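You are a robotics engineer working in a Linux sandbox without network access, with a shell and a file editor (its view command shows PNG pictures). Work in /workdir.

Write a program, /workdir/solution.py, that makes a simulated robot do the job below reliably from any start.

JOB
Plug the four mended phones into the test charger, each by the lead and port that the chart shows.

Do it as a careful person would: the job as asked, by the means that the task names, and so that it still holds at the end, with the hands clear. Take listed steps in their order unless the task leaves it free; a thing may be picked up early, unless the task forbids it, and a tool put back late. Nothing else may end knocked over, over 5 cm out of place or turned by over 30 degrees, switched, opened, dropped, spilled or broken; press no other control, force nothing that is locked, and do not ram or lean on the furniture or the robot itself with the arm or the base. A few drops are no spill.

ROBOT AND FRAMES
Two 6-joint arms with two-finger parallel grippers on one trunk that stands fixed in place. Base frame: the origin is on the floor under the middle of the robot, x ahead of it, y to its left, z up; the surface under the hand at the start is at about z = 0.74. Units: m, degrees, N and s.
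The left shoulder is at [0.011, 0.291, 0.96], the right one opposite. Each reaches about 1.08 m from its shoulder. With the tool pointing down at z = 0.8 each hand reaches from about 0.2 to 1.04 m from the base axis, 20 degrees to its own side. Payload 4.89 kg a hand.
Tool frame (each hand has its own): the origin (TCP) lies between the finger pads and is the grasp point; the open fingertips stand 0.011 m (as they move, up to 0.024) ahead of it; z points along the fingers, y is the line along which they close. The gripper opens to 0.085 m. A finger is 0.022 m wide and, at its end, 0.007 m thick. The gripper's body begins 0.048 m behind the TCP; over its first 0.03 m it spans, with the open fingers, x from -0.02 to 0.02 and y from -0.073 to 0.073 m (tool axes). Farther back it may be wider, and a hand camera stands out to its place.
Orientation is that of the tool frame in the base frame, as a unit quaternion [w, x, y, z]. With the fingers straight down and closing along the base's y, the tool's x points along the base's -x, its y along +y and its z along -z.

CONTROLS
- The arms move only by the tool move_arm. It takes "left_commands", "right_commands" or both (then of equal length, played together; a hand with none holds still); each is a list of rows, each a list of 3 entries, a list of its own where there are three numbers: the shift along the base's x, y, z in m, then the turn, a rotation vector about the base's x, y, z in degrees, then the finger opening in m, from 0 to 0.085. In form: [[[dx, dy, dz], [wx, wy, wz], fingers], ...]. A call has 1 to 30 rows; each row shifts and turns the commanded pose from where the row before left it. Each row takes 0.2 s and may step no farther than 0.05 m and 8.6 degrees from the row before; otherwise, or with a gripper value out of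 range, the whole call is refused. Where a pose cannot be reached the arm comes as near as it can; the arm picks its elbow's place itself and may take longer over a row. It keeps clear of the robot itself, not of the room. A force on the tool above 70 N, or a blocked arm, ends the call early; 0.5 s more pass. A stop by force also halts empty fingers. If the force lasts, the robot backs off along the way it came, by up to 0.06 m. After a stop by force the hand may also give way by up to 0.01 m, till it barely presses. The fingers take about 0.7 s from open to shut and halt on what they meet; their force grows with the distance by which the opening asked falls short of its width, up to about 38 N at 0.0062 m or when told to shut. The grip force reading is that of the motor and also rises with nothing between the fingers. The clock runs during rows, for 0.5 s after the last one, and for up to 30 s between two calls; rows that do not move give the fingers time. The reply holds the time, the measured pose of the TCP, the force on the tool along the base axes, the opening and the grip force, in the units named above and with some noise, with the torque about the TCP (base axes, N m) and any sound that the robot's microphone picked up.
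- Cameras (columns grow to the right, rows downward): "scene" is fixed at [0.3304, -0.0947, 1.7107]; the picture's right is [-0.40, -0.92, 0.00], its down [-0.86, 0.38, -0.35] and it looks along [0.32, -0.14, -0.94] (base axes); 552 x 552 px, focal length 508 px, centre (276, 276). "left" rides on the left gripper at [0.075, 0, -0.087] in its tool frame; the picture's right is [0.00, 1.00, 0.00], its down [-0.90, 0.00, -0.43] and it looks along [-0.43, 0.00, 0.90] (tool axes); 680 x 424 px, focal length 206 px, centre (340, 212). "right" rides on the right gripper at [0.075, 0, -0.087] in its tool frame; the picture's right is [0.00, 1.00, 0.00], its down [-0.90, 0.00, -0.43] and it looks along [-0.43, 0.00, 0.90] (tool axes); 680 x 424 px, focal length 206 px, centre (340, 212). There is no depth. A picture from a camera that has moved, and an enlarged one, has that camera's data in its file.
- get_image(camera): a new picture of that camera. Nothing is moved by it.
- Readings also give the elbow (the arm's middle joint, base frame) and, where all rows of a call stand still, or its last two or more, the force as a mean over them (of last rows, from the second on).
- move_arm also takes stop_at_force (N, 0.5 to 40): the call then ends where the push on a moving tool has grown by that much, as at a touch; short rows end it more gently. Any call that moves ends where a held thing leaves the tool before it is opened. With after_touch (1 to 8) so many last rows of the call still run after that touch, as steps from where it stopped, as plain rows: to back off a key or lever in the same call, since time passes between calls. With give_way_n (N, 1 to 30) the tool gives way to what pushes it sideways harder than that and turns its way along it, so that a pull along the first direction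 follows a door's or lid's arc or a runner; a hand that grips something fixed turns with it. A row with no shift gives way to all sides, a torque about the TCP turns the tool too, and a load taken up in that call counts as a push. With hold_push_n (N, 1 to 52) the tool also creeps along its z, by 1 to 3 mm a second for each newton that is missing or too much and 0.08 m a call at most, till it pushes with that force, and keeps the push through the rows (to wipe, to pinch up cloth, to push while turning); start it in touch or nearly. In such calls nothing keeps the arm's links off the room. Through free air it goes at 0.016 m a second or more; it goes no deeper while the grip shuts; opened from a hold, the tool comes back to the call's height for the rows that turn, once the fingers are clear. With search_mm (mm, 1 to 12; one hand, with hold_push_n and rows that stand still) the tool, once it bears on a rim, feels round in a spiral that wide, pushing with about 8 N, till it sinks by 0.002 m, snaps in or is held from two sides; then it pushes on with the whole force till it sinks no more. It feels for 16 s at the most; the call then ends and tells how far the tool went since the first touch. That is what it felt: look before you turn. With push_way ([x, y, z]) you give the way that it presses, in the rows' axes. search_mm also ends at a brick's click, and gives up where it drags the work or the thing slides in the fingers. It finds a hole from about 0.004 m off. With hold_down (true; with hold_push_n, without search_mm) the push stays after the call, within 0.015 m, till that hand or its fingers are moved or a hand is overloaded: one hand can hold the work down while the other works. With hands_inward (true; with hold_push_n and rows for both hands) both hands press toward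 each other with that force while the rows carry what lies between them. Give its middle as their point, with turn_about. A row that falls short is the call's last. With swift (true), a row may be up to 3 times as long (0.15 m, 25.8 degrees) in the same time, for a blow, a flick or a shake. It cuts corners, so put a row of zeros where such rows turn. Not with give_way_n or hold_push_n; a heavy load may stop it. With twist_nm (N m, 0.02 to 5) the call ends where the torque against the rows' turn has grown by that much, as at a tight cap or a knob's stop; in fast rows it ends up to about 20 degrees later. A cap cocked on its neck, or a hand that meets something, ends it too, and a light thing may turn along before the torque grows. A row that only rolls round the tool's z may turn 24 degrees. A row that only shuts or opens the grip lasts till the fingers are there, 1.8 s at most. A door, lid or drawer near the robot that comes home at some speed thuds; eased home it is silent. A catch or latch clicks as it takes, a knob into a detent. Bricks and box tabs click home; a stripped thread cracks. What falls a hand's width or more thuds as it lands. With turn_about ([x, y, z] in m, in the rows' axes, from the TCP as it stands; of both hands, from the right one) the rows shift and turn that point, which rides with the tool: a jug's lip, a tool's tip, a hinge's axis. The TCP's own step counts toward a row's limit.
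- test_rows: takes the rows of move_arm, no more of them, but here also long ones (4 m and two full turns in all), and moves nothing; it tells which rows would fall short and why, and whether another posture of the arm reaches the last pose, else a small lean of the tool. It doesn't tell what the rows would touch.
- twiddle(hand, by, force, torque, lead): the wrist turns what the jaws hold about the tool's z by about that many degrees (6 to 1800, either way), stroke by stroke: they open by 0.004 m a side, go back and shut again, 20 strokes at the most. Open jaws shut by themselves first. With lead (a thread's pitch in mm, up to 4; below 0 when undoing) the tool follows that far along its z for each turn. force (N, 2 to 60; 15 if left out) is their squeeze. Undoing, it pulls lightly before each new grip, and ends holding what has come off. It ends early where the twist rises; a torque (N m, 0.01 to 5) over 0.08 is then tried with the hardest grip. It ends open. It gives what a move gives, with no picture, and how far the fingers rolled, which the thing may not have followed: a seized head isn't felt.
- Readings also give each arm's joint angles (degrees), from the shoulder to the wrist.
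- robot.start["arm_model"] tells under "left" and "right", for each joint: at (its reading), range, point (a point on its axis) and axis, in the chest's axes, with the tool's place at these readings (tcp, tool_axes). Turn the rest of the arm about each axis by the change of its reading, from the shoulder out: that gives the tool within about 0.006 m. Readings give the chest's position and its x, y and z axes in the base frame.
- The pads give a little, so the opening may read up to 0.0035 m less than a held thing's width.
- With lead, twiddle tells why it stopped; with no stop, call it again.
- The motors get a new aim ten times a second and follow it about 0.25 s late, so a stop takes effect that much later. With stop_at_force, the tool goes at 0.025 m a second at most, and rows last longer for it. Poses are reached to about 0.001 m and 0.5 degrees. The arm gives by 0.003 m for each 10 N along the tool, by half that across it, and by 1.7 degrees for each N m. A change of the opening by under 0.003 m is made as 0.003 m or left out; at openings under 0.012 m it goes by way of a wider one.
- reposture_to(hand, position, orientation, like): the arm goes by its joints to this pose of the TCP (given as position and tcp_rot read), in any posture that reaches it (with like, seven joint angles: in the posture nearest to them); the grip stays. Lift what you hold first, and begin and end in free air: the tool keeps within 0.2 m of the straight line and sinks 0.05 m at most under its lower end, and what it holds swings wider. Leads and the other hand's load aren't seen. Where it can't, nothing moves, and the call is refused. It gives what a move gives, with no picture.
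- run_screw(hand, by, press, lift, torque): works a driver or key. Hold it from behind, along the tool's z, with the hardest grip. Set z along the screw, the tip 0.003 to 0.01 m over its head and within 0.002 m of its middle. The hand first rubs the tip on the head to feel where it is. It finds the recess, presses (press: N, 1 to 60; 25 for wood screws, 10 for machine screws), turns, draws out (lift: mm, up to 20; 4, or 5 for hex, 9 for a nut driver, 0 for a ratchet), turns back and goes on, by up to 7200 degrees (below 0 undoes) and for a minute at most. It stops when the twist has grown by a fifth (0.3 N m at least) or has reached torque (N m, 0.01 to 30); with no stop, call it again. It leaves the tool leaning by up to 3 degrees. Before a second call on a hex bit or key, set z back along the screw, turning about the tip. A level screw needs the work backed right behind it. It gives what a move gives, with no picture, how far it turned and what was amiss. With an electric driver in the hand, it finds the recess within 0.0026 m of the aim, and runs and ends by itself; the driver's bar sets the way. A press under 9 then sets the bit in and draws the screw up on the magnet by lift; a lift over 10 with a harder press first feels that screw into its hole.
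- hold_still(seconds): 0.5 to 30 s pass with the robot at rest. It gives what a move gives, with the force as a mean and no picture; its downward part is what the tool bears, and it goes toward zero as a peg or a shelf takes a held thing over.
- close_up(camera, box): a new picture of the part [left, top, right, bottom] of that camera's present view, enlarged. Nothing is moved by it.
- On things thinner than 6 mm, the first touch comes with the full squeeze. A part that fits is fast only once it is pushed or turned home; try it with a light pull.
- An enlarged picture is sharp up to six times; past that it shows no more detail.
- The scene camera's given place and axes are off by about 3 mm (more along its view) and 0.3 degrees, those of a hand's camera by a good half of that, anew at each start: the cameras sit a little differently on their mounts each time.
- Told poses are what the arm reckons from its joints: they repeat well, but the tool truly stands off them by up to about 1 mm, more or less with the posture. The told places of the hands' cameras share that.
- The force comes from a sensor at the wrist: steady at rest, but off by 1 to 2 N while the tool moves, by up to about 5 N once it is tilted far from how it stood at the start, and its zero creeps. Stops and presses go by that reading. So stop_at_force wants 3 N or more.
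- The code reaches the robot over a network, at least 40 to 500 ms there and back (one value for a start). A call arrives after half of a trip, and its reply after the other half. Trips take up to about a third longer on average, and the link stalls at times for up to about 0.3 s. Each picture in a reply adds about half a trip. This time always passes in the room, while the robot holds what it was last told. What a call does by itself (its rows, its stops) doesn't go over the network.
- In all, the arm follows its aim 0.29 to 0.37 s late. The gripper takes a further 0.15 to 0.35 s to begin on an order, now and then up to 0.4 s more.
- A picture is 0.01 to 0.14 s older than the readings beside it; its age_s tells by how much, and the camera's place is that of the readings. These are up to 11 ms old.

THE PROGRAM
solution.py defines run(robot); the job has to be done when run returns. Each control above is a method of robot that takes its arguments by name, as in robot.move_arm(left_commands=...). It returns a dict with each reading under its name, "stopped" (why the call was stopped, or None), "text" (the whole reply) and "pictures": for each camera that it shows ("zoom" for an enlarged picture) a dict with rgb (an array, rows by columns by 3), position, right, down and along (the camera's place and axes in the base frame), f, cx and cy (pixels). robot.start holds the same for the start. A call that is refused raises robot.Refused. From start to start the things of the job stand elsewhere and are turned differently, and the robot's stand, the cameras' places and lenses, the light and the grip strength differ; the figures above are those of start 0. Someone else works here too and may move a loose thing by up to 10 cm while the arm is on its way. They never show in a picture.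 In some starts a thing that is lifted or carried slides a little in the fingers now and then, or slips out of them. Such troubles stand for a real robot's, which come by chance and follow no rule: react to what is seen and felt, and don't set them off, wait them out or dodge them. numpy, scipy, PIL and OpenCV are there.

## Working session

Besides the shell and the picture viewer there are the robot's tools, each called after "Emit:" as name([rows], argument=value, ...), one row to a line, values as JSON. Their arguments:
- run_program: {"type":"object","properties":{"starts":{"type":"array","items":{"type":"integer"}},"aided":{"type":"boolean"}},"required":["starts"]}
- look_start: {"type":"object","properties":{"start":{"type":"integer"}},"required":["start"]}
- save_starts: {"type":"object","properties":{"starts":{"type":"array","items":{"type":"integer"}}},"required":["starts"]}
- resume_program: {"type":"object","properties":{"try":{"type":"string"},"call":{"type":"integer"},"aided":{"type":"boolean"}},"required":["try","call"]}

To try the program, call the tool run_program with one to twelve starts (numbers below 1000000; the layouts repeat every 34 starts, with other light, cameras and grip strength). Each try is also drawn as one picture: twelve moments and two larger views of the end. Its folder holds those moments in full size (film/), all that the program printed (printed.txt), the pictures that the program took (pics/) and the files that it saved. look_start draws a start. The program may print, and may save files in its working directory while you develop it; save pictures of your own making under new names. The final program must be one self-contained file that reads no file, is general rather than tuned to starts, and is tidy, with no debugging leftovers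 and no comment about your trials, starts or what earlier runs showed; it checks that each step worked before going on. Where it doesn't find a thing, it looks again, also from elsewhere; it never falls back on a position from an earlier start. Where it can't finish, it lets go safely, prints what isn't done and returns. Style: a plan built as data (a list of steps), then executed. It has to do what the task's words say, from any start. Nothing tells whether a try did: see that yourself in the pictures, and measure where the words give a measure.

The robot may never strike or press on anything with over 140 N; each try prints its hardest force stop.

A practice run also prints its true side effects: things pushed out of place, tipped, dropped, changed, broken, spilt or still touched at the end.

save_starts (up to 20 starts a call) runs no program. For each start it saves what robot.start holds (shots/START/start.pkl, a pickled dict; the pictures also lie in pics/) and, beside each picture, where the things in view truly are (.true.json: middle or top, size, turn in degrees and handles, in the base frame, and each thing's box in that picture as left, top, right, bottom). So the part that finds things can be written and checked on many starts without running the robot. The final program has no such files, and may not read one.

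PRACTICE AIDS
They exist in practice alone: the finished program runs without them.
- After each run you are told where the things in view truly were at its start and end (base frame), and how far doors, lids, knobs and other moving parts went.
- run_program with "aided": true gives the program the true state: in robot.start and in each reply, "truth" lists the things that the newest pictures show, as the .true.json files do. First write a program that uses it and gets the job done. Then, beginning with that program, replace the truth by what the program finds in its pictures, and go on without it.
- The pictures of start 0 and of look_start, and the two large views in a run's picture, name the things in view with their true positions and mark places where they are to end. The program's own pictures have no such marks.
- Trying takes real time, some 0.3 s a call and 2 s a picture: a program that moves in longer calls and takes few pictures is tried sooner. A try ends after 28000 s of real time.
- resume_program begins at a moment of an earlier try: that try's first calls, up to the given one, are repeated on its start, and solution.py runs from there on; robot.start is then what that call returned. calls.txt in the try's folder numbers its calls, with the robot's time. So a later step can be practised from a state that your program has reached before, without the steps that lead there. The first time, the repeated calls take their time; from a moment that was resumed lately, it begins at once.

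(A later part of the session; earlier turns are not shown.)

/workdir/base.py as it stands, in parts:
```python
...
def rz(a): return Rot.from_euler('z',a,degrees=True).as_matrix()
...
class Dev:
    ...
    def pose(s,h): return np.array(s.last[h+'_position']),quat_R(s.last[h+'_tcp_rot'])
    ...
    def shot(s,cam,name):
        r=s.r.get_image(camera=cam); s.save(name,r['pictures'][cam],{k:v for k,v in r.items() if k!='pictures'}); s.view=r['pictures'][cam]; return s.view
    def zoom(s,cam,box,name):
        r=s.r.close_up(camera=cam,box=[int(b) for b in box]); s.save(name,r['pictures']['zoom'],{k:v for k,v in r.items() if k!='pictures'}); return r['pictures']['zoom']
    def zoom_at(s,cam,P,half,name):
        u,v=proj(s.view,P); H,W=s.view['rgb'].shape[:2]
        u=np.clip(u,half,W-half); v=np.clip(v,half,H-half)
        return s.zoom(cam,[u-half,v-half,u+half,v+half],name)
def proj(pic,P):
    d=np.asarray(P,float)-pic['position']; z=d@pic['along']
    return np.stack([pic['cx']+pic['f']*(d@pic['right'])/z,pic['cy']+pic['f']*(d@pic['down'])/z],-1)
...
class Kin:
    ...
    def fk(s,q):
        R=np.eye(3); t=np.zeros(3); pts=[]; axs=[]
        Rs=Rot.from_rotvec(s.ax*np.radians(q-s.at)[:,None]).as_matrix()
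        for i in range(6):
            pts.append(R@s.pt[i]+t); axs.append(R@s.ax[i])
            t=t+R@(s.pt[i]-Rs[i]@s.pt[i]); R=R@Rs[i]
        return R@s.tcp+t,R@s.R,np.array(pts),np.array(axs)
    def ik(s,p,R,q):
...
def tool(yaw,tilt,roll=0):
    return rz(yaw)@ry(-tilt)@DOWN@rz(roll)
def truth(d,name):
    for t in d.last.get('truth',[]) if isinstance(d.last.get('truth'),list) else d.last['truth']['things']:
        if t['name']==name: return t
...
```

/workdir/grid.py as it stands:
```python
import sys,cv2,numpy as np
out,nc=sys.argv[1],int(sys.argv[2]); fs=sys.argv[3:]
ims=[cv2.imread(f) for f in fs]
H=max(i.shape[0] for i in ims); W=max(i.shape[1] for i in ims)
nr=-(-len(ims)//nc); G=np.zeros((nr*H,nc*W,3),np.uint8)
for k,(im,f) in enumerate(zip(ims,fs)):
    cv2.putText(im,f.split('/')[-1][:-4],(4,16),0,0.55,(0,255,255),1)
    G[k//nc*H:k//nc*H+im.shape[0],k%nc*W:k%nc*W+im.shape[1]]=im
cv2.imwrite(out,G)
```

View /workdir/tmp/a.png

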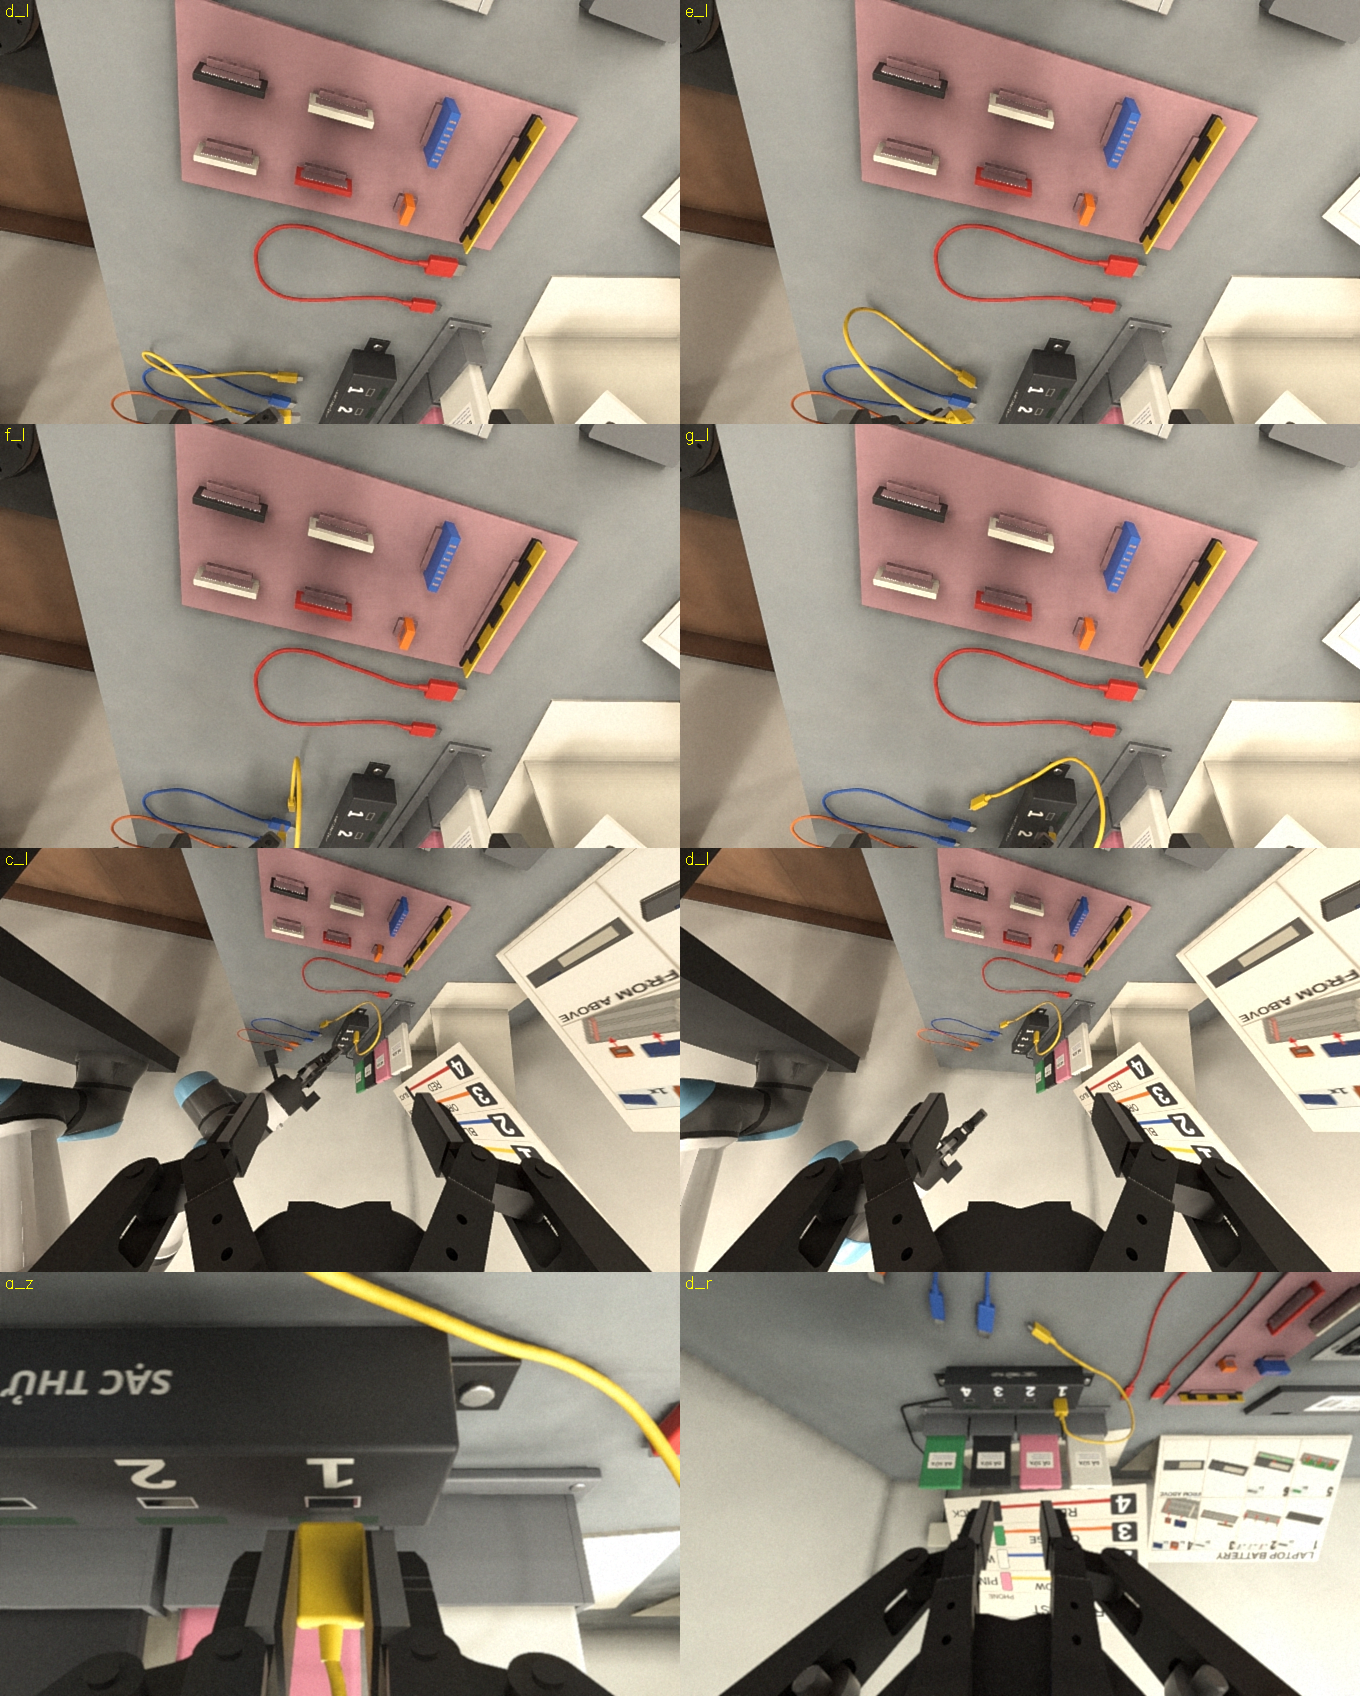

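```bash
cd /workdir; cat >> base.py <<'EOF'
class Hand:
    """experiment helper: tracks the commanded pose, joint-space orientation paths"""
    def __init__(s,d,h):
        s.d=d; s.h=h; s.K=Kin(d.r.start,h); s.p,s.R=d.pose(h)
    def q(s): return np.array(s.d.last[s.h+'_joint angles'])[[0,1,3,4,5,6]]
    def to(s,p=None,R=None,w=None,step=0.04,spin=None,**kw):
        d=s.d; p=s.p if p is None else np.array(p,float); R=s.R if R is None else R
        if w is not None: d.w[s.h]=w
        ang=np.degrees(Rot.from_matrix(R@s.R.T).magnitude())
        if ang>20:
            q0=s.q(); q1=s.K.ik(p,R,q0)
            if q1 is None: q1=s.K.ik(p,R,np.r_[q0[:3],100,90,0])
            q1[5]=(q1[5]+180)%360-180
            n=int(np.ceil(max(np.abs(q1-q0)[3:].sum()/8,ang/7,np.linalg.norm(p-s.p)/step)))
            Rs=[s.K.fk(q0+(q1-q0)*k/n)[1] for k in range(1,n)]+[R]
        else:
            n=max(1,int(np.ceil(max(ang/7,np.linalg.norm(p-s.p)/step))))
            rv=Rot.from_matrix(R@s.R.T).as_rotvec(); Rs=[Rot.from_rotvec(rv*k/n).as_matrix()@s.R for k in range(1,n+1)]
        rows=[];R0=s.R
        for R1 in Rs:
            rv=np.degrees(Rot.from_matrix(R1@R0.T).as_rotvec()); m=int(np.ceil(max(np.linalg.norm(rv)/8.5,1e-9)))
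            rows+=[[list(map(float,(p-s.p)/n/m)),list(map(float,rv/m)),d.w[s.h]]]*m; R0=R1
        s.p,s.R=p,R
        for i in range(0,len(rows),30):
            d.last=d.r.move_arm(**{s.h+'_commands':rows[i:i+30]},**kw)
            if d.last['stopped']: break
        p1,R1=d.pose(s.h); e=np.linalg.norm(p1-p); a=np.degrees(Rot.from_matrix(R1@R.T).magnitude())
        if d.last['stopped'] or e>0.003 or a>2:
            log('to',s.h,p,'err',p1-p,round(a,1),d.last['stopped'],s.q()); s.p,s.R=p1,R1
        return d.last
def log(*a):
    with open('log.txt','a') as f: print(*a,file=f)
CAM=np.array([0.075,0,-0.087])
def look(T,R,dist):
    v=R@np.array([-0.1,0,0.995]); return np.array(T)-dist*v-R@CAM
EOF
cat > exp.py <<'EOF'
def run(robot):
    d=Dev(robot); L=Hand(d,'left'); H=Hand(d,'right')
    t=truth(d,'wide yellow plug')
    C=np.array([0.726,-0.165,0.776]); port=C+[0,0.066,0]
    L.to([0.62,0.20,0.93],tool(-90,70))
    H.to([0.62,-0.12,0.92],tool(0,0),w=0.02); d.shot('left','h0')
    H.to([0.62,-0.12,0.92],tool(90,0)); d.shot('left','h1')
    yaw=t['yaw']+90; dv=rz(yaw)@[1,0,0]
    p=np.array(t['centre'])-0.0173*dv; p[2]=0.7642
    R=tool(yaw,50,180)
    H.to(p+[0,0,0.12],R,w=0.036); H.to(p); H.to(w=0.0); log('w',d.last['right_width'])
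    Ri=tool(0,40)
    def see(n):
        d.zoom('left',[200,20,480,240],n+'_l'); 
        d.view=robot.start['pictures']['scene']; d.zoom_at('scene',(0.66,-0.08,0.78),90,n+'_s')
        try: log(n,truth(d,'slim yellow plug'))
        except Exception as e: log(n,e)
    H.to([0.58,-0.1,0.98]); H.to([0.58,-0.1,1.0],Ri); robot.hold_still(seconds=1); see('hang')
    at=port+[-0.02,0,0.042]
    def up(p): H.to([H.p[0]-0.03,H.p[1],1.0],Ri); H.to([p[0],p[1],1.0]); robot.hold_still(seconds=1)
    up(at); H.to(at,step=0.02); see('v1')
    a=at+[-0.12,0,0.005]; up(a); H.to(a,step=0.02); see('v2a'); H.to(at+[0,0,0.005],step=0.02); see('v2')
    a=at+[-0.21,0,0.005]; up(a); H.to(a,step=0.02); H.to(at+[0,0,0.005],step=0.02); see('v3')
    a=at+[-0.2,0,0.1]; up(a); H.to(a,step=0.02); H.to(at+[-0.1,0,0.02],step=0.02);  H.to(at+[0,0,0.005],step=0.02); see('v4')
    a=at+[-0.15,-0.12,0.005]; up(a); H.to(a,step=0.02); H.to(at+[0,0,0.005],step=0.02); see('v5')
    a=at+[-0.15,0.08,0.005]; up(a); H.to(a,step=0.02); H.to(at+[0,0,0.005],step=0.02); see('v6')
    a=at+[-0.10,0,0.005]; up(a); H.to(R=tool(70,40)); H.to(a,step=0.02); see('v7a'); H.to(at+[0,0,0.005],Ri,step=0.02); see('v7')
EOF
cat base.py exp.py > solution.py
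```

```text
(no output)
```

Emit:
run_program(starts=[0], aided=true)

```text
start 0: the program ran to its end; ended at 124 s after 67 calls; force stops 0; side effects: charge yellow lead wide is still touched; picture: runs/009_start0/film.png
truly, at the start (base frame, m): yellow lead middle [0.534, -0.126, 0.743]; wide yellow plug middle [0.627, -0.091, 0.744], turned -80.0 degrees; slim yellow plug middle [0.636, -0.139, 0.744], turned -86.0 degrees; blue lead middle [0.534, -0.196, 0.742]; wide blue plug middle [0.636, -0.194, 0.744], turned -104.0 degrees; slim blue plug middle [0.624, -0.243, 0.744], turned -104.0 degrees; orange lead middle [0.483, -0.274, 0.742]; wide orange plug middle [0.584, -0.284, 0.744], turned -110.0 degrees; slim orange plug middle [0.566, -0.331, 0.744], turned -110.0 degrees; red lead middle [0.644, 0.032, 0.742]; wide red plug middle [0.741, 0.064, 0.744], turned -86.0 degrees; slim red plug middle [0.744, 0.014, 0.744], turned -86.0 degrees; plus contact middle [0.622, 0.121, 0.755], turned -90.0 degrees; heat sensor middle [0.686, 0.115, 0.755], turned -90.0 degrees; white phone middle [0.803, -0.042, 0.816], turned -90.0 degrees; bridge contact middle [0.556, 0.121, 0.755], turned -90.0 degrees
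truly, at the end (base frame, m): yellow lead middle [0.717, -0.046, 0.777]; wide yellow plug middle [0.729, -0.101, 0.805], turned 91.0 degrees; slim yellow plug middle [0.616, -0.113, 0.744], turned 137.0 degrees; blue lead middle [0.534, -0.196, 0.742]; wide blue plug middle [0.636, -0.194, 0.744], turned -104.0 degrees; slim blue plug middle [0.624, -0.243, 0.744], turned -104.0 degrees; orange lead middle [0.483, -0.274, 0.742]; wide orange plug middle [0.584, -0.284, 0.744], turned -110.0 degrees; slim orange plug middle [0.566, -0.331, 0.744], turned -110.0 degrees; red lead middle [0.644, 0.032, 0.742]; wide red plug middle [0.741, 0.064, 0.744], turned -86.0 degrees; slim red plug middle [0.744, 0.014, 0.744], turned -86.0 degrees; pink phone middle [0.803, -0.124, 0.816], turned -90.0 degrees; white phone middle [0.803, -0.042, 0.816], turned -90.0 degrees; black phone middle [0.803, -0.206, 0.816], turned -90.0 degrees; bridge contact middle [0.622, 0.169, 0.755], turned -90.0 degrees
```

```bash
cd /workdir/runs/009_start0; cut -c1-220 log.txt; python - <<'EOF'
import cv2,numpy as np
ims=[]
for n in 'hang v1 v2a v2 v3 v4 v5 v6 v7a v7'.split():
    a=cv2.imread(n+'_l.png')[::-1,::-1]; b=cv2.imread(n+'_s.png')
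    a=cv2.resize(a,(int(a.shape[1]*300/a.shape[0]),300),interpolation=cv2.INTER_AREA); b=cv2.resize(b,(300,300),interpolation=cv2.INTER_AREA)
    c=np.hstack([a,b]).copy(); cv2.putText(c,n,(5,20),0,0.7,(0,255,255),2); ims.append(c)
cv2.imwrite('/workdir/tmp/a.png',np.vstack([np.hstack(ims[i:i+2]) for i in range(0,10,2)]))
cv2.imwrite('/workdir/tmp/b.png',np.hstack([cv2.imread(n+'.png')[::-1,::-1] for n in ('h0','h1')]))
EOF
```

```text
w 0.0171
hang {'name': 'slim yellow plug', 'centre': [0.62, -0.114, 0.759], 'size': [0.013, 0.008, 0.038], 'yaw': 55.0, 'tilt': 28, 'foot_top_z': [0.738, 0.779]}
v1 {'name': 'slim yellow plug', 'centre': [0.665, -0.102, 0.754], 'size': [0.013, 0.008, 0.038], 'yaw': 71.0, 'tilt': 54, 'foot_top_z': [0.737, 0.771]}
v2a {'name': 'slim yellow plug', 'centre': [0.646, -0.104, 0.746], 'size': [0.013, 0.008, 0.038], 'yaw': -176.0, 'tilt': 90, 'foot_top_z': [0.74, 0.753]}
v2 {'name': 'slim yellow plug', 'centre': [0.653, -0.115, 0.747], 'size': [0.013, 0.008, 0.038], 'yaw': 149.0, 'tilt': 90, 'foot_top_z': [0.74, 0.754]}
v3 {'name': 'slim yellow plug', 'centre': [0.633, -0.127, 0.745], 'size': [0.013, 0.008, 0.038], 'yaw': 145.0, 'tilt': 90, 'foot_top_z': [0.74, 0.75]}
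v4 {'name': 'slim yellow plug', 'centre': [0.627, -0.126, 0.745], 'size': [0.013, 0.008, 0.038], 'yaw': 143.0, 'tilt': 90, 'foot_top_z': [0.74, 0.749]}
v5 {'name': 'slim yellow plug', 'centre': [0.627, -0.132, 0.748], 'size': [0.013, 0.008, 0.038], 'yaw': -118.0, 'tilt': 71, 'foot_top_z': [0.738, 0.758]}
v6 {'name': 'slim yellow plug', 'centre': [0.628, -0.102, 0.744], 'size': [0.013, 0.008, 0.038], 'yaw': 137.0, 'tilt': 90, 'foot_top_z': [0.74, 0.748]}
v7a {'name': 'slim yellow plug', 'centre': [0.602, -0.094, 0.746], 'size': [0.013, 0.008, 0.038], 'yaw': -173.0, 'tilt': 90, 'foot_top_z': [0.74, 0.753]}
v7 {'name': 'slim yellow plug', 'centre': [0.616, -0.113, 0.744], 'size': [0.013, 0.008, 0.038], 'yaw': 137.0, 'tilt': 90, 'foot_top_z': [0.74, 0.748]}
```

View /workdir/tmp/a.png

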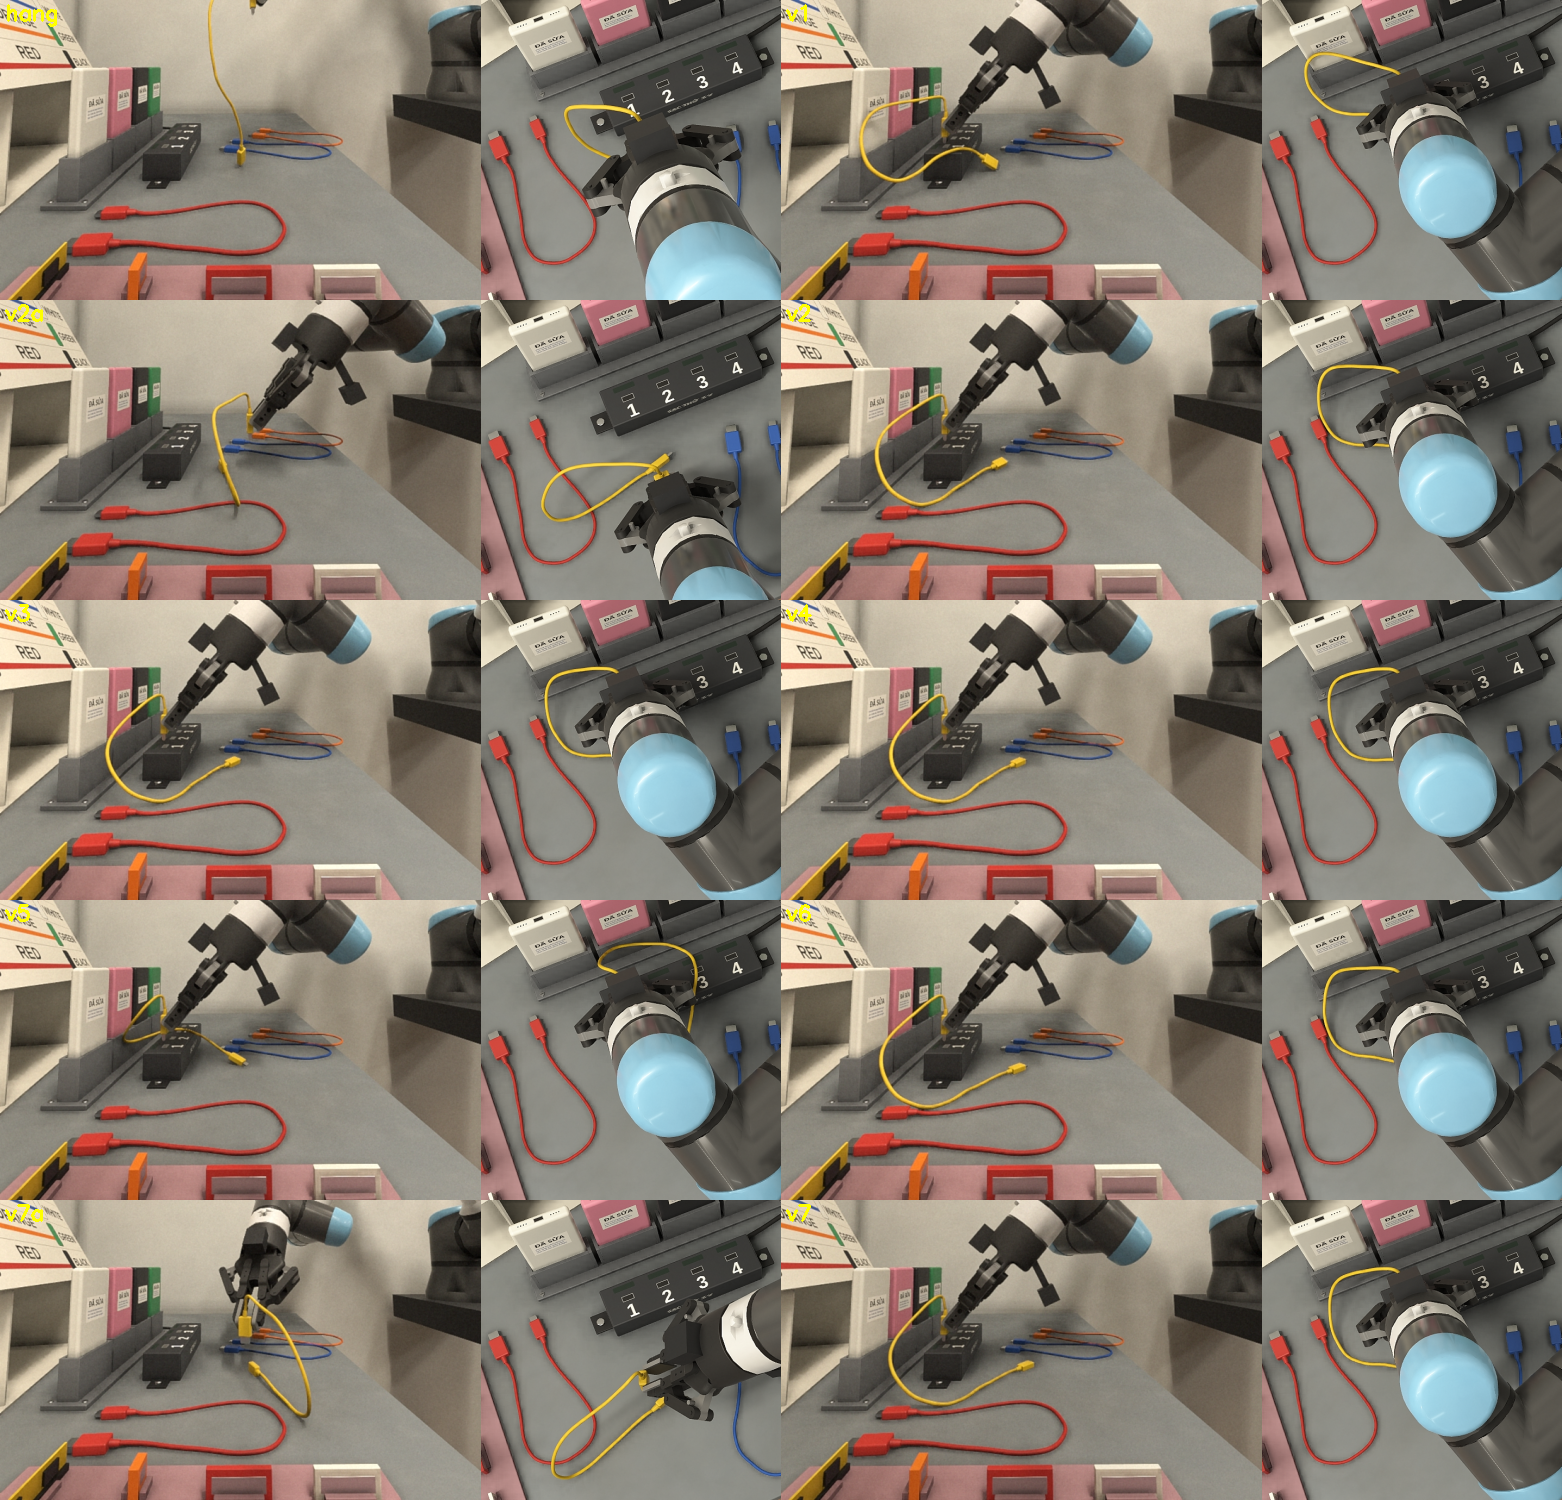

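View /workdir/tmp/b.png

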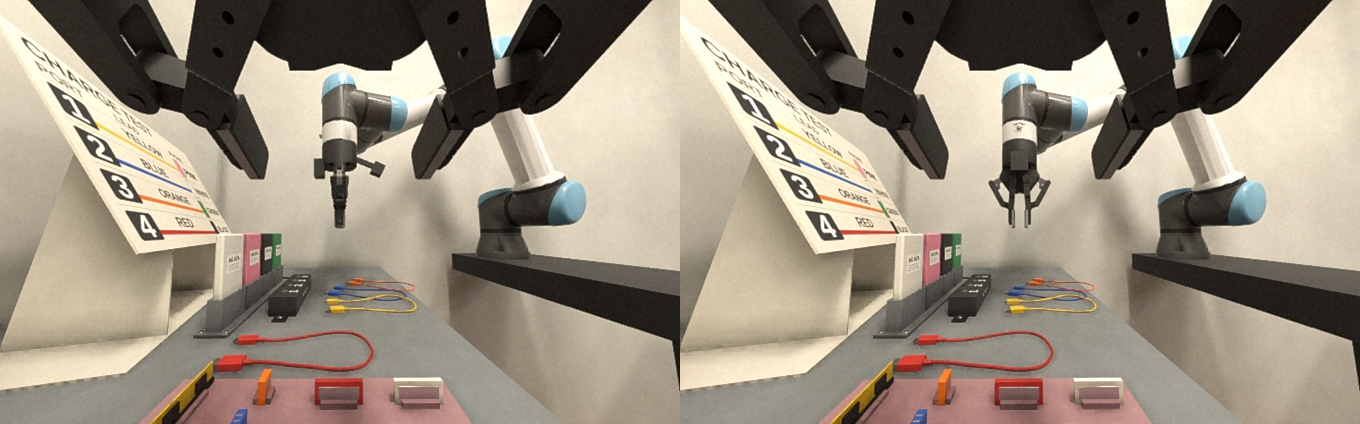

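```bash
cd /workdir; cat > exp.py <<'EOF'
def run(robot):
    d=Dev(robot); L=Hand(d,'left'); H=Hand(d,'right')
    t=truth(d,'slim yellow plug')
    S=np.array([0.803,-0.124,0.886])
    L.to([0.76,0.10,0.97],tool(-75,72))
    yaw=t['yaw']+90; dv=rz(yaw)@[1,0,0]
    p=np.array(t['centre'])+0.00075*dv-0.014*dv; p[2]=0.7640
    R=tool(yaw,50,180)
    H.to([0.55,-0.15,0.95],tool(0,30))
    H.to(p+[0,0,0.12],R,w=0.03); H.to(p); H.to(w=0.0); log('w',d.last['right_width'],d.last['right_position'])
    Ri=tool(0,40)
    H.to([0.60,-0.12,0.9]); H.to([0.62,-0.12,0.98],Ri)
    off=np.array([0.020,0,-(0.014+0.01175+0.0065)])   # tip from TCP
    H.to(S-off+[0,0,0.04]); H.to(S-off+[0,0,0.01])
    d.view=d.shot('left','l0')
    u,v=proj(d.view,S+[0,0,0.01]); box=[u-56,v-36,u+57,v+35]
    def see(n): d.zoom('left',box,n+'_l')
    see('a'); d.zoom('right',[284,170,397,241],'a_r')
    def state(n):
        r=robot.hold_still(seconds=0.5); d.last=r
        p1,R1=d.pose('right')
        log(n,'tip mm',((p1+R1@Ri.T@off-S)*1000).round(1),'rot',np.degrees(Rot.from_matrix(R1@Ri.T).as_rotvec()).round(1),'F',r['right_mean force'],r['right_moment'],r['right_width'])
    state('free')
    def back():
        H.p,H.R=d.pose('right'); r=H.to(H.p+[0,0,0.02],step=0.004); log('  out',r.get('heard')); H.to(S-off+[0,0,0.01],Ri)
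    for k,(dx,dy) in enumerate([(0,0),(0.001,0),(-0.001,0),(0,0.001),(0,-0.001)]):
        H.to(S-off+[dx,dy,0.003]); r=H.to(S-off+[dx,dy,-0.016],stop_at_force=6); state(f'plain {dx} {dy} {r.get("heard")}')
        H.p,H.R=d.pose('right'); H.to(H.p+[0,0,0.012])
    for k,(dx,dy,ta,F) in enumerate([(0.002,0,0,9),(-0.002,0.001,1,9),(0.001,-0.002,1,18),(-0.002,-0.002,0,18)]):
        H.to(S-off+[dx,dy,0.002],Ri)
        kw=dict(turn_about=list(map(float,off))) if ta else {}
        try:
            r=robot.move_arm(right_commands=[[[0,0,0],[0,0,0],0.0]]*10,hold_push_n=F,push_way=[0,0,-1],search_mm=4,**kw); d.last=r
        except robot.Refused as e: log('refused',e); continue
        log('search',dx,dy,ta,F,r.get('heard'),r['stopped'],r['text'][:400].replace('\n',' | ')); state(' ->'); see(f's{k}')
        back(); see(f'o{k}')
    d.zoom('right',[284,170,397,241],'z_r')
EOF
cat base.py exp.py > solution.py
```

```text
(no output)
```

Emit:
run_program(starts=[0], aided=true)

```text
start 0: the program ran to its end; ended at 153 s after 62 calls; force stops 0; side effects: charge yellow lead slim is still touched; picture: runs/010_start0/film.png
truly, at the start (base frame, m): yellow lead middle [0.534, -0.126, 0.743]; wide yellow plug middle [0.627, -0.091, 0.744], turned -80.0 degrees; slim yellow plug middle [0.636, -0.139, 0.744], turned -86.0 degrees; blue lead middle [0.534, -0.196, 0.742]; wide blue plug middle [0.636, -0.194, 0.744], turned -104.0 degrees; slim blue plug middle [0.624, -0.243, 0.744], turned -104.0 degrees; orange lead middle [0.483, -0.274, 0.742]; wide orange plug middle [0.584, -0.284, 0.744], turned -110.0 degrees; slim orange plug middle [0.566, -0.331, 0.744], turned -110.0 degrees; red lead middle [0.644, 0.032, 0.742]; wide red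 plug middle [0.741, 0.064, 0.744], turned -86.0 degrees; slim red plug middle [0.744, 0.014, 0.744], turned -86.0 degrees; plus contact middle [0.622, 0.121, 0.755], turned -90.0 degrees; heat sensor middle [0.686, 0.115, 0.755], turned -90.0 degrees; white phone middle [0.803, -0.042, 0.816], turned -90.0 degrees; bridge contact middle [0.556, 0.121, 0.755], turned -90.0 degrees
truly, at the end (base frame, m): yellow lead middle [0.782, -0.057, 0.853]; wide yellow plug middle [0.679, -0.071, 0.746], turned -78.0 degrees; slim yellow plug middle [0.803, -0.125, 0.914], turned 90.0 degrees; blue lead middle [0.534, -0.196, 0.742]; wide blue plug middle [0.636, -0.194, 0.744], turned -104.0 degrees; slim blue plug middle [0.624, -0.243, 0.744], turned -104.0 degrees; orange lead middle [0.483, -0.274, 0.742]; wide orange plug middle [0.584, -0.284, 0.744], turned -110.0 degrees; slim orange plug middle [0.566, -0.331, 0.744], turned -110.0 degrees; red lead middle [0.644, 0.032, 0.742]; wide red plug middle [0.741, 0.064, 0.744], turned -86.0 degrees; slim red plug middle [0.744, 0.014, 0.744], turned -86.0 degrees; pink phone middle [0.803, -0.124, 0.816], turned -90.0 degrees; black phone middle [0.803, -0.206, 0.816], turned -90.0 degrees; white phone middle [0.803, -0.042, 0.816], turned -90.0 degrees; charge test chart middle [0.986, -0.105, 0.933], turned -76.0 degrees
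```

```bash
cd /workdir/runs/010_start0; cut -c1-520 log.txt; python ../../grid.py /workdir/tmp/a.png 3 a_l.png a_r.png s0_l.png s1_l.png s2_l.png s3_l.png o3_l.png z_r.png l0.png
```

```text
w 0.0129 [0.6215, -0.1416, 0.7646]
to right [ 0.783  -0.124   0.9583] err [-0.0016 -0.0017  0.002 ] 0.2 None [ 15.4  33.   93.6 165.5  99.9  11.8]
free tip mm [-0.7  0.  10. ] rot [-0.1  0.  -0. ] F [0.73, 0.89, -0.73] [-0.04, 0.06, -0.07] 0.0132
to right [ 0.783  -0.124   0.9022] err [-0.0001  0.0002  0.0168] 0.2 stopped in row 1 (right hand): the force on the tool changed by as much as was asked; the commanded pose now lies on the row's line, as far along as the tool got [ 15.5  36.7  94.7 170.3 100.   12. ]
plain 0 0 None tip mm [-0.1  0.1  0.9] rot [-0.   0.   0.1] F [0.58, 1.22, -0.13] [-0.02, 0.04, -0.05] 0.0132
to right [ 0.784  -0.124   0.9022] err [-0.0002  0.      0.0171] 0.2 stopped in row 1 (right hand): the force on the tool changed by as much as was asked; the commanded pose now lies on the row's line, as far along as the tool got [ 15.5  36.7  94.5 170.2  99.9  11.9]
plain 0.001 0 None tip mm [ 0.8 -0.1  1.1] rot [-0.   0.   0.1] F [0.28, 1.23, 0.04] [0.01, 0.05, -0.01] 0.0132
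to right [ 0.782  -0.124   0.9022] err [-0.0001  0.0006  0.0163] 0.4 stopped in row 1 (right hand): the force on the tool changed by as much as was asked; the commanded pose now lies on the row's line, as far along as the tool got [ 15.6  36.7  95.  171.  100.1  12. ]
plain -0.001 0 None tip mm [-1.1  0.6  0.7] rot [ 0.1  0.  -0.1] F [1.03, 0.81, -0.07] [-0.08, 0.01, -0.08] 0.0132
to right [ 0.783  -0.123   0.9022] err [ 0.0002 -0.0002  0.0154] 0.1 stopped in row 1 (right hand): the force on the tool changed by as much as was asked; the commanded pose now lies on the row's line, as far along as the tool got [ 15.5  36.9  94.8 170.8  99.8  12.1]
plain 0 0.001 None tip mm [0.3 0.9 1.6] rot [-0.3 -0.1  0. ] F [0.92, 0.64, -0.73] [-0.04, -0.05, -0.07] 0.0132
to right [ 0.783  -0.125   0.9022] err [ 0.0001 -0.0007  0.0173] 0.2 stopped in row 1 (right hand): the force on the tool changed by as much as was asked; the commanded pose now lies on the row's line, as far along as the tool got [ 15.4  36.6  94.7 170.3 100.1  11.8]
plain 0 -0.001 None tip mm [-0.  -1.9  1.3] rot [-0.3  0.  -0.1] F [0.62, 0.76, -0.04] [-0.07, 0.02, -0.07] 0.0132
search 0.002 0 0 9 None None time: 77.8 | left_position: [0.7609, 0.1005, 0.9698] | left_tcp_rot: [0.468, 0.492, 0.641, -0.357] | left_wrist_force: [1.9, 1.5, 1.5] | left_mean force: [1.9, 1.54, 1.35] | left_moment: [0.17, -0.07, -0.4] | left_width: 0.0851 | left_grip_force: 0.1 | left_joint angles: [-3.3, 41.7, 0.0, 95.3, 169.5, 21.3, -55.7] | left_elbow: [0.343, 0.4292, 1.2768] | right_position: [0.785, -0.1215, 0.9167] | right_tcp_rot: [0.348, 
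 -> tip mm [ 2.4  1.3 -1.3] rot [ 0.2 -0.7 -3.9] F [1.32, -1.26, 7.73] [-0.13, -0.15, -0.11] 0.0132
to right [ 0.785  -0.1214  0.9367] err [-0.0003  0.0006 -0.0055] 0.8 None [ 16.4  36.2  93.2 168.  102.3  15.6]
  out None
search -0.002 0.001 1 9 None stopped in row 10 (right hand): it sank and bears again, or is held from two sides; the commanded pose is now the measured one time: 98.0 | left_position: [0.7611, 0.1005, 0.9697] | left_tcp_rot: [0.468, 0.491, 0.642, -0.357] | left_wrist_force: [1.9, 1.5, 1.4] | left_mean force: [1.97, 1.54, 1.35] | left_moment: [0.16, -0.07, -0.39] | left_width: 0.0851 | left_grip_force: 0.0 | left_joint angles: [-3.3, 41.7, 0.0, 95.3, 169.5, 21.3, -55.7] | left_elbow: [0.343, 0.4292, 1.2768] | right_
 -> tip mm [-7.2 -0.5 -5.2] rot [-0.  -0.6 -0.3] F [0.62, 0.78, -0.65] [-0.07, 0.0, -0.07] 0.0129
  out None
search 0.001 -0.002 1 18 None None time: 122.1 | left_position: [0.7609, 0.1005, 0.9698] | left_tcp_rot: [0.468, 0.492, 0.642, -0.357] | left_wrist_force: [1.9, 1.6, 1.7] | left_mean force: [2.1, 1.57, 1.49] | left_moment: [0.19, -0.06, -0.41] | left_width: 0.0851 | left_grip_force: 0.1 | left_joint angles: [-3.3, 41.7, 0.0, 95.3, 169.5, 21.3, -55.7] | left_elbow: [0.343, 0.4292, 1.2768] | right_position: [0.784, -0.1227, 0.9152] | right_tcp_rot: [0.349
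 -> tip mm [ 1.5  1.2 -2.7] rot [-0.1 -0.6  0.3] F [1.62, 0.01, 7.52] [-0.07, -0.18, -0.11] 0.0129
to right [ 0.7842 -0.1228  0.9353] err [-0.0013  0.     -0.005 ] 0.5 None [ 15.5  35.7  94.4 169.3  99.7  11.8]
  out None
search -0.002 -0.002 0 18 None None time: 146.6 | left_position: [0.7609, 0.1004, 0.9698] | left_tcp_rot: [0.468, 0.492, 0.642, -0.357] | left_wrist_force: [2.0, 1.6, 1.6] | left_mean force: [2.08, 1.59, 1.53] | left_moment: [0.17, -0.07, -0.43] | left_width: 0.0851 | left_grip_force: 0.1 | left_joint angles: [-3.3, 41.7, 0.0, 95.3, 169.5, 21.3, -55.7] | left_elbow: [0.343, 0.4292, 1.2768] | right_position: [0.7816, -0.1271, 0.9184] | right_tcp_rot: [0.3
 -> tip mm [-1.1 -3.7  0.4] rot [-0.  -0.6 -2. ] F [0.95, -0.99, 7.21] [-0.13, -0.09, -0.1] 0.0129
to right [ 0.7816 -0.127   0.9384] err [-0.0003  0.0016 -0.0043] 1.2 None [ 15.7  35.3  94.3 168.3 100.8  12.7]
  out None
```

View /workdir/tmp/a.png

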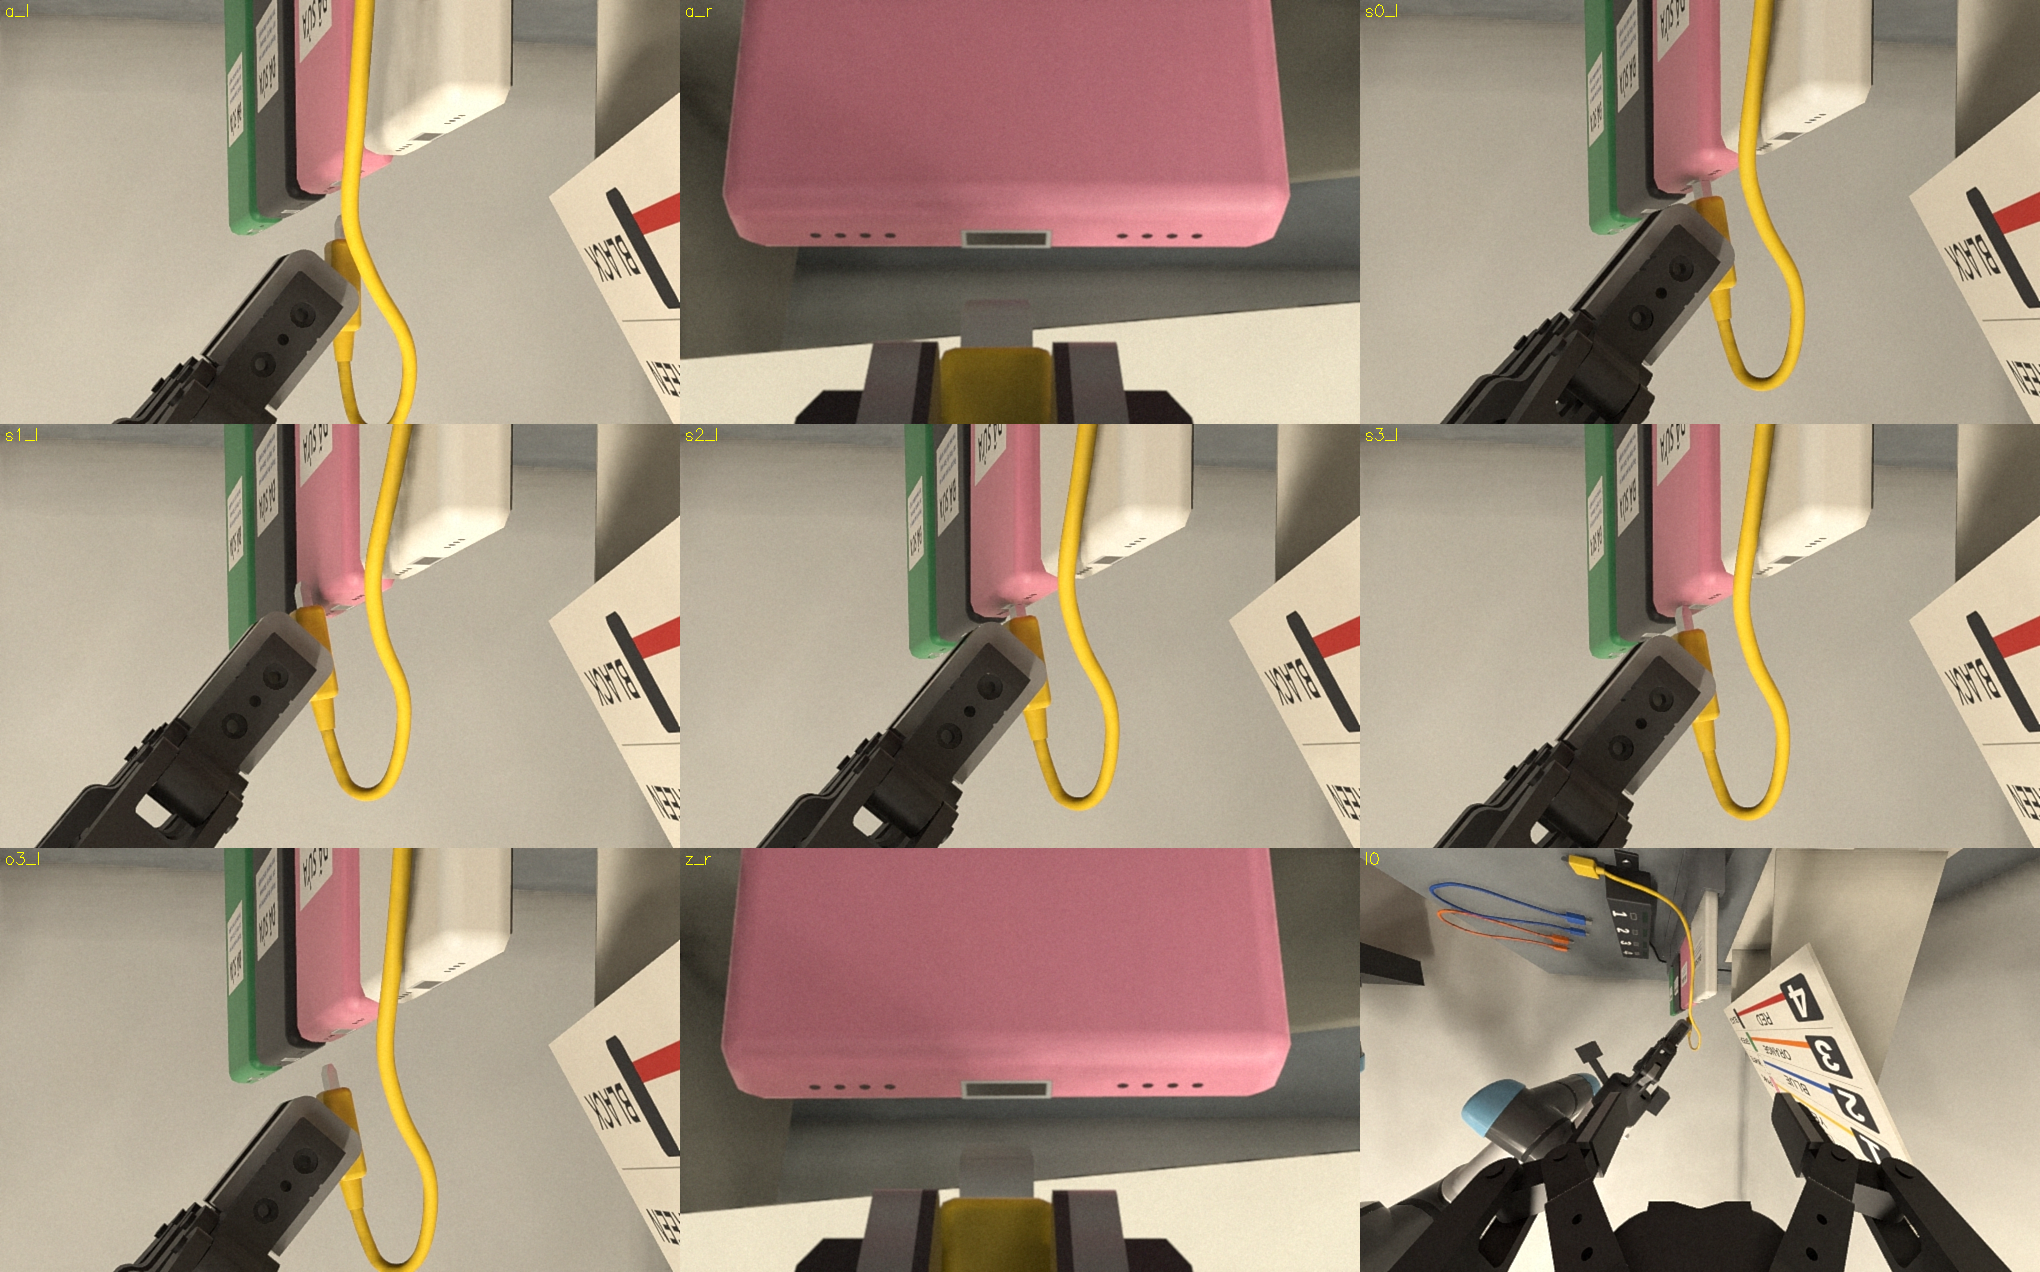

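```bash
cd /workdir; cat > exp.py <<'EOF'
def run(robot):
    d=Dev(robot); L=Hand(d,'left'); H=Hand(d,'right')
    t=truth(d,'slim yellow plug')
    S=np.array([0.803,-0.124,0.886])
    L.to([0.80,0.10,0.96],tool(-90,72))
    yaw=t['yaw']+90; dv=rz(yaw)@[1,0,0]
    TH=15; s,c=np.sin(np.radians(TH)),np.cos(np.radians(TH))
    body=np.array(t['centre'])+0.00075*dv
    back_=0.0015+0.024*s
    p=body-back_*dv; p[2]=0.769
    R=tool(yaw,TH,180)
    H.to([0.55,-0.15,0.95],tool(0,30))
    H.to(p+[0,0,0.12],R,w=0.024); H.to(p)
    H.to(p-[0,0,0.008],step=0.0007,stop_at_force=3); r=robot.hold_still(seconds=0.5); log('touch',r['right_position'],r['right_mean force']); d.last=r
    H.p,H.R=d.pose('right'); H.to(H.p+[0,0,0.0008]); H.to(w=0.0); r=robot.hold_still(seconds=0.5); log('w',r['right_width'],r['right_position'],r['right_mean force'],r['right_grip_force'])
    pg=np.array(r['right_position'])
    Ri=tool(0,90-TH)
    off=np.array([pg[2]-0.744,0,-((body-pg)@dv+0.01175+0.0065)]); log('off',off)   # tip from TCP
    H.to([0.60,-0.12,0.9]); H.to([0.62,-0.12,0.98],tool(0,30)); H.to(R=Ri)
    H.to(S-off+[0,0,0.04]); H.to(S-off+[0,0,0.01])
    def state(n,wait=0.5):
        r=robot.hold_still(seconds=wait) if wait else d.last; d.last=r
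        p1,R1=d.pose('right')
        log(n,'tip mm',((p1+R1@Ri.T@off-S)*1000).round(1),'rot',np.degrees(Rot.from_matrix(R1@Ri.T).as_rotvec()).round(1),'F',r.get('right_mean force',r['right_wrist_force']),r['right_moment'],r['right_width'],r.get('heard'))
    state('free0',0); state('free1'); state('free2'); state('free3',2); log(H.q())
    d.view=d.shot('left','l0')
    u,v=proj(d.view,S+[0,0,0.01]); box=[u-56,v-36,u+57,v+35]
    def see(n): d.zoom('left',box,n+'_l')
    see('a'); d.zoom('right',[284,170,397,241],'a_r')
    for k in range(4): H.to(H.p+[0.0003,0,0]); state('x+.3',0)
    for k in range(4): H.to(H.p-[0.0003,0,0]); state('x-.3',0)
    for k in range(4): H.to(H.p+[0,0.0003,0]); state('y+.3',0)
    for k in range(4): H.to(H.p-[0,0.0003,0]); state('y-.3',0)
    for dx,dy in [(0,0),(1,0),(2,0),(-1,0),(-2,0),(0,1),(0,2),(0,-1),(0,-2)]:
        a=S-off+[dx/1000,dy/1000,0.003]
        H.to(a); state(f'at {dx} {dy}',0); H.to(a-[0,0,0.006],step=0.002); state('   down',0); H.to(a)
    see('b')
    def back():
        H.p,H.R=d.pose('right'); r=H.to(H.p+[0,0,0.02],step=0.004); log('  out',r.get('heard')); H.to(S-off+[0,0,0.01],Ri)
    for k,(dx,dy,ta,F) in enumerate([(0.0015,0.001,1,18),(-0.0015,-0.0015,1,18)]):
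        H.to(S-off+[dx,dy,0.002],Ri)
        kw=dict(turn_about=list(map(float,off))) if ta else {}
        r=robot.move_arm(right_commands=[[[0,0,0],[0,0,0],0.0]]*10,hold_push_n=F,push_way=[0,0,-1],search_mm=3,**kw); d.last=r
        log('search',dx,dy,ta,F,r.get('heard'),r['stopped'],r['time'],r['text'][-300:].replace('\n',' | ')); state(' ->'); see(f's{k}')
        back(); see(f'o{k}')
    d.zoom('right',[284,170,397,241],'z_r')
EOF
cat base.py exp.py > solution.py
```

```text
(no output)
```

Emit:
run_program(starts=[0], aided=true)

```text
start 0: the program ran to its end; ended at 148 s after 79 calls; force stops 0; side effects: charge yellow lead slim is still touched; picture: runs/011_start0/film.png
truly, at the start (base frame, m): yellow lead middle [0.534, -0.126, 0.743]; wide yellow plug middle [0.627, -0.091, 0.744], turned -80.0 degrees; slim yellow plug middle [0.636, -0.139, 0.744], turned -86.0 degrees; blue lead middle [0.534, -0.196, 0.742]; wide blue plug middle [0.636, -0.194, 0.744], turned -104.0 degrees; slim blue plug middle [0.624, -0.243, 0.744], turned -104.0 degrees; orange lead middle [0.483, -0.274, 0.742]; wide orange plug middle [0.584, -0.284, 0.744], turned -110.0 degrees; slim orange plug middle [0.566, -0.331, 0.744], turned -110.0 degrees; red lead middle [0.644, 0.032, 0.742]; wide red plug middle [0.741, 0.064, 0.744], turned -86.0 degrees; slim red plug middle [0.744, 0.014, 0.744], turned -86.0 degrees; plus contact middle [0.622, 0.121, 0.755], turned -90.0 degrees; heat sensor middle [0.686, 0.115, 0.755], turned -90.0 degrees; white phone middle [0.803, -0.042, 0.816], turned -90.0 degrees; bridge contact middle [0.556, 0.121, 0.755], turned -90.0 degrees
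truly, at the end (base frame, m): yellow lead middle [0.795, -0.103, 0.849]; wide yellow plug middle [0.667, -0.105, 0.755], turned -131.0 degrees; slim yellow plug middle [0.804, -0.125, 0.915], turned 91.0 degrees; blue lead middle [0.534, -0.196, 0.742]; wide blue plug middle [0.636, -0.194, 0.744], turned -104.0 degrees; slim blue plug middle [0.624, -0.243, 0.744], turned -104.0 degrees; orange lead middle [0.483, -0.274, 0.742]; wide orange plug middle [0.584, -0.284, 0.744], turned -110.0 degrees; slim orange plug middle [0.566, -0.331, 0.744], turned -110.0 degrees; red lead middle [0.644, 0.032, 0.742]; wide red plug middle [0.741, 0.064, 0.744], turned -86.0 degrees; slim red plug middle [0.744, 0.014, 0.744], turned -86.0 degrees; pink phone middle [0.804, -0.124, 0.832], turned -89.0 degrees; black phone middle [0.803, -0.206, 0.816], turned -90.0 degrees; white phone middle [0.803, -0.042, 0.816], turned -90.0 degrees; green phone middle [0.803, -0.288, 0.816], turned -90.0 degrees
```

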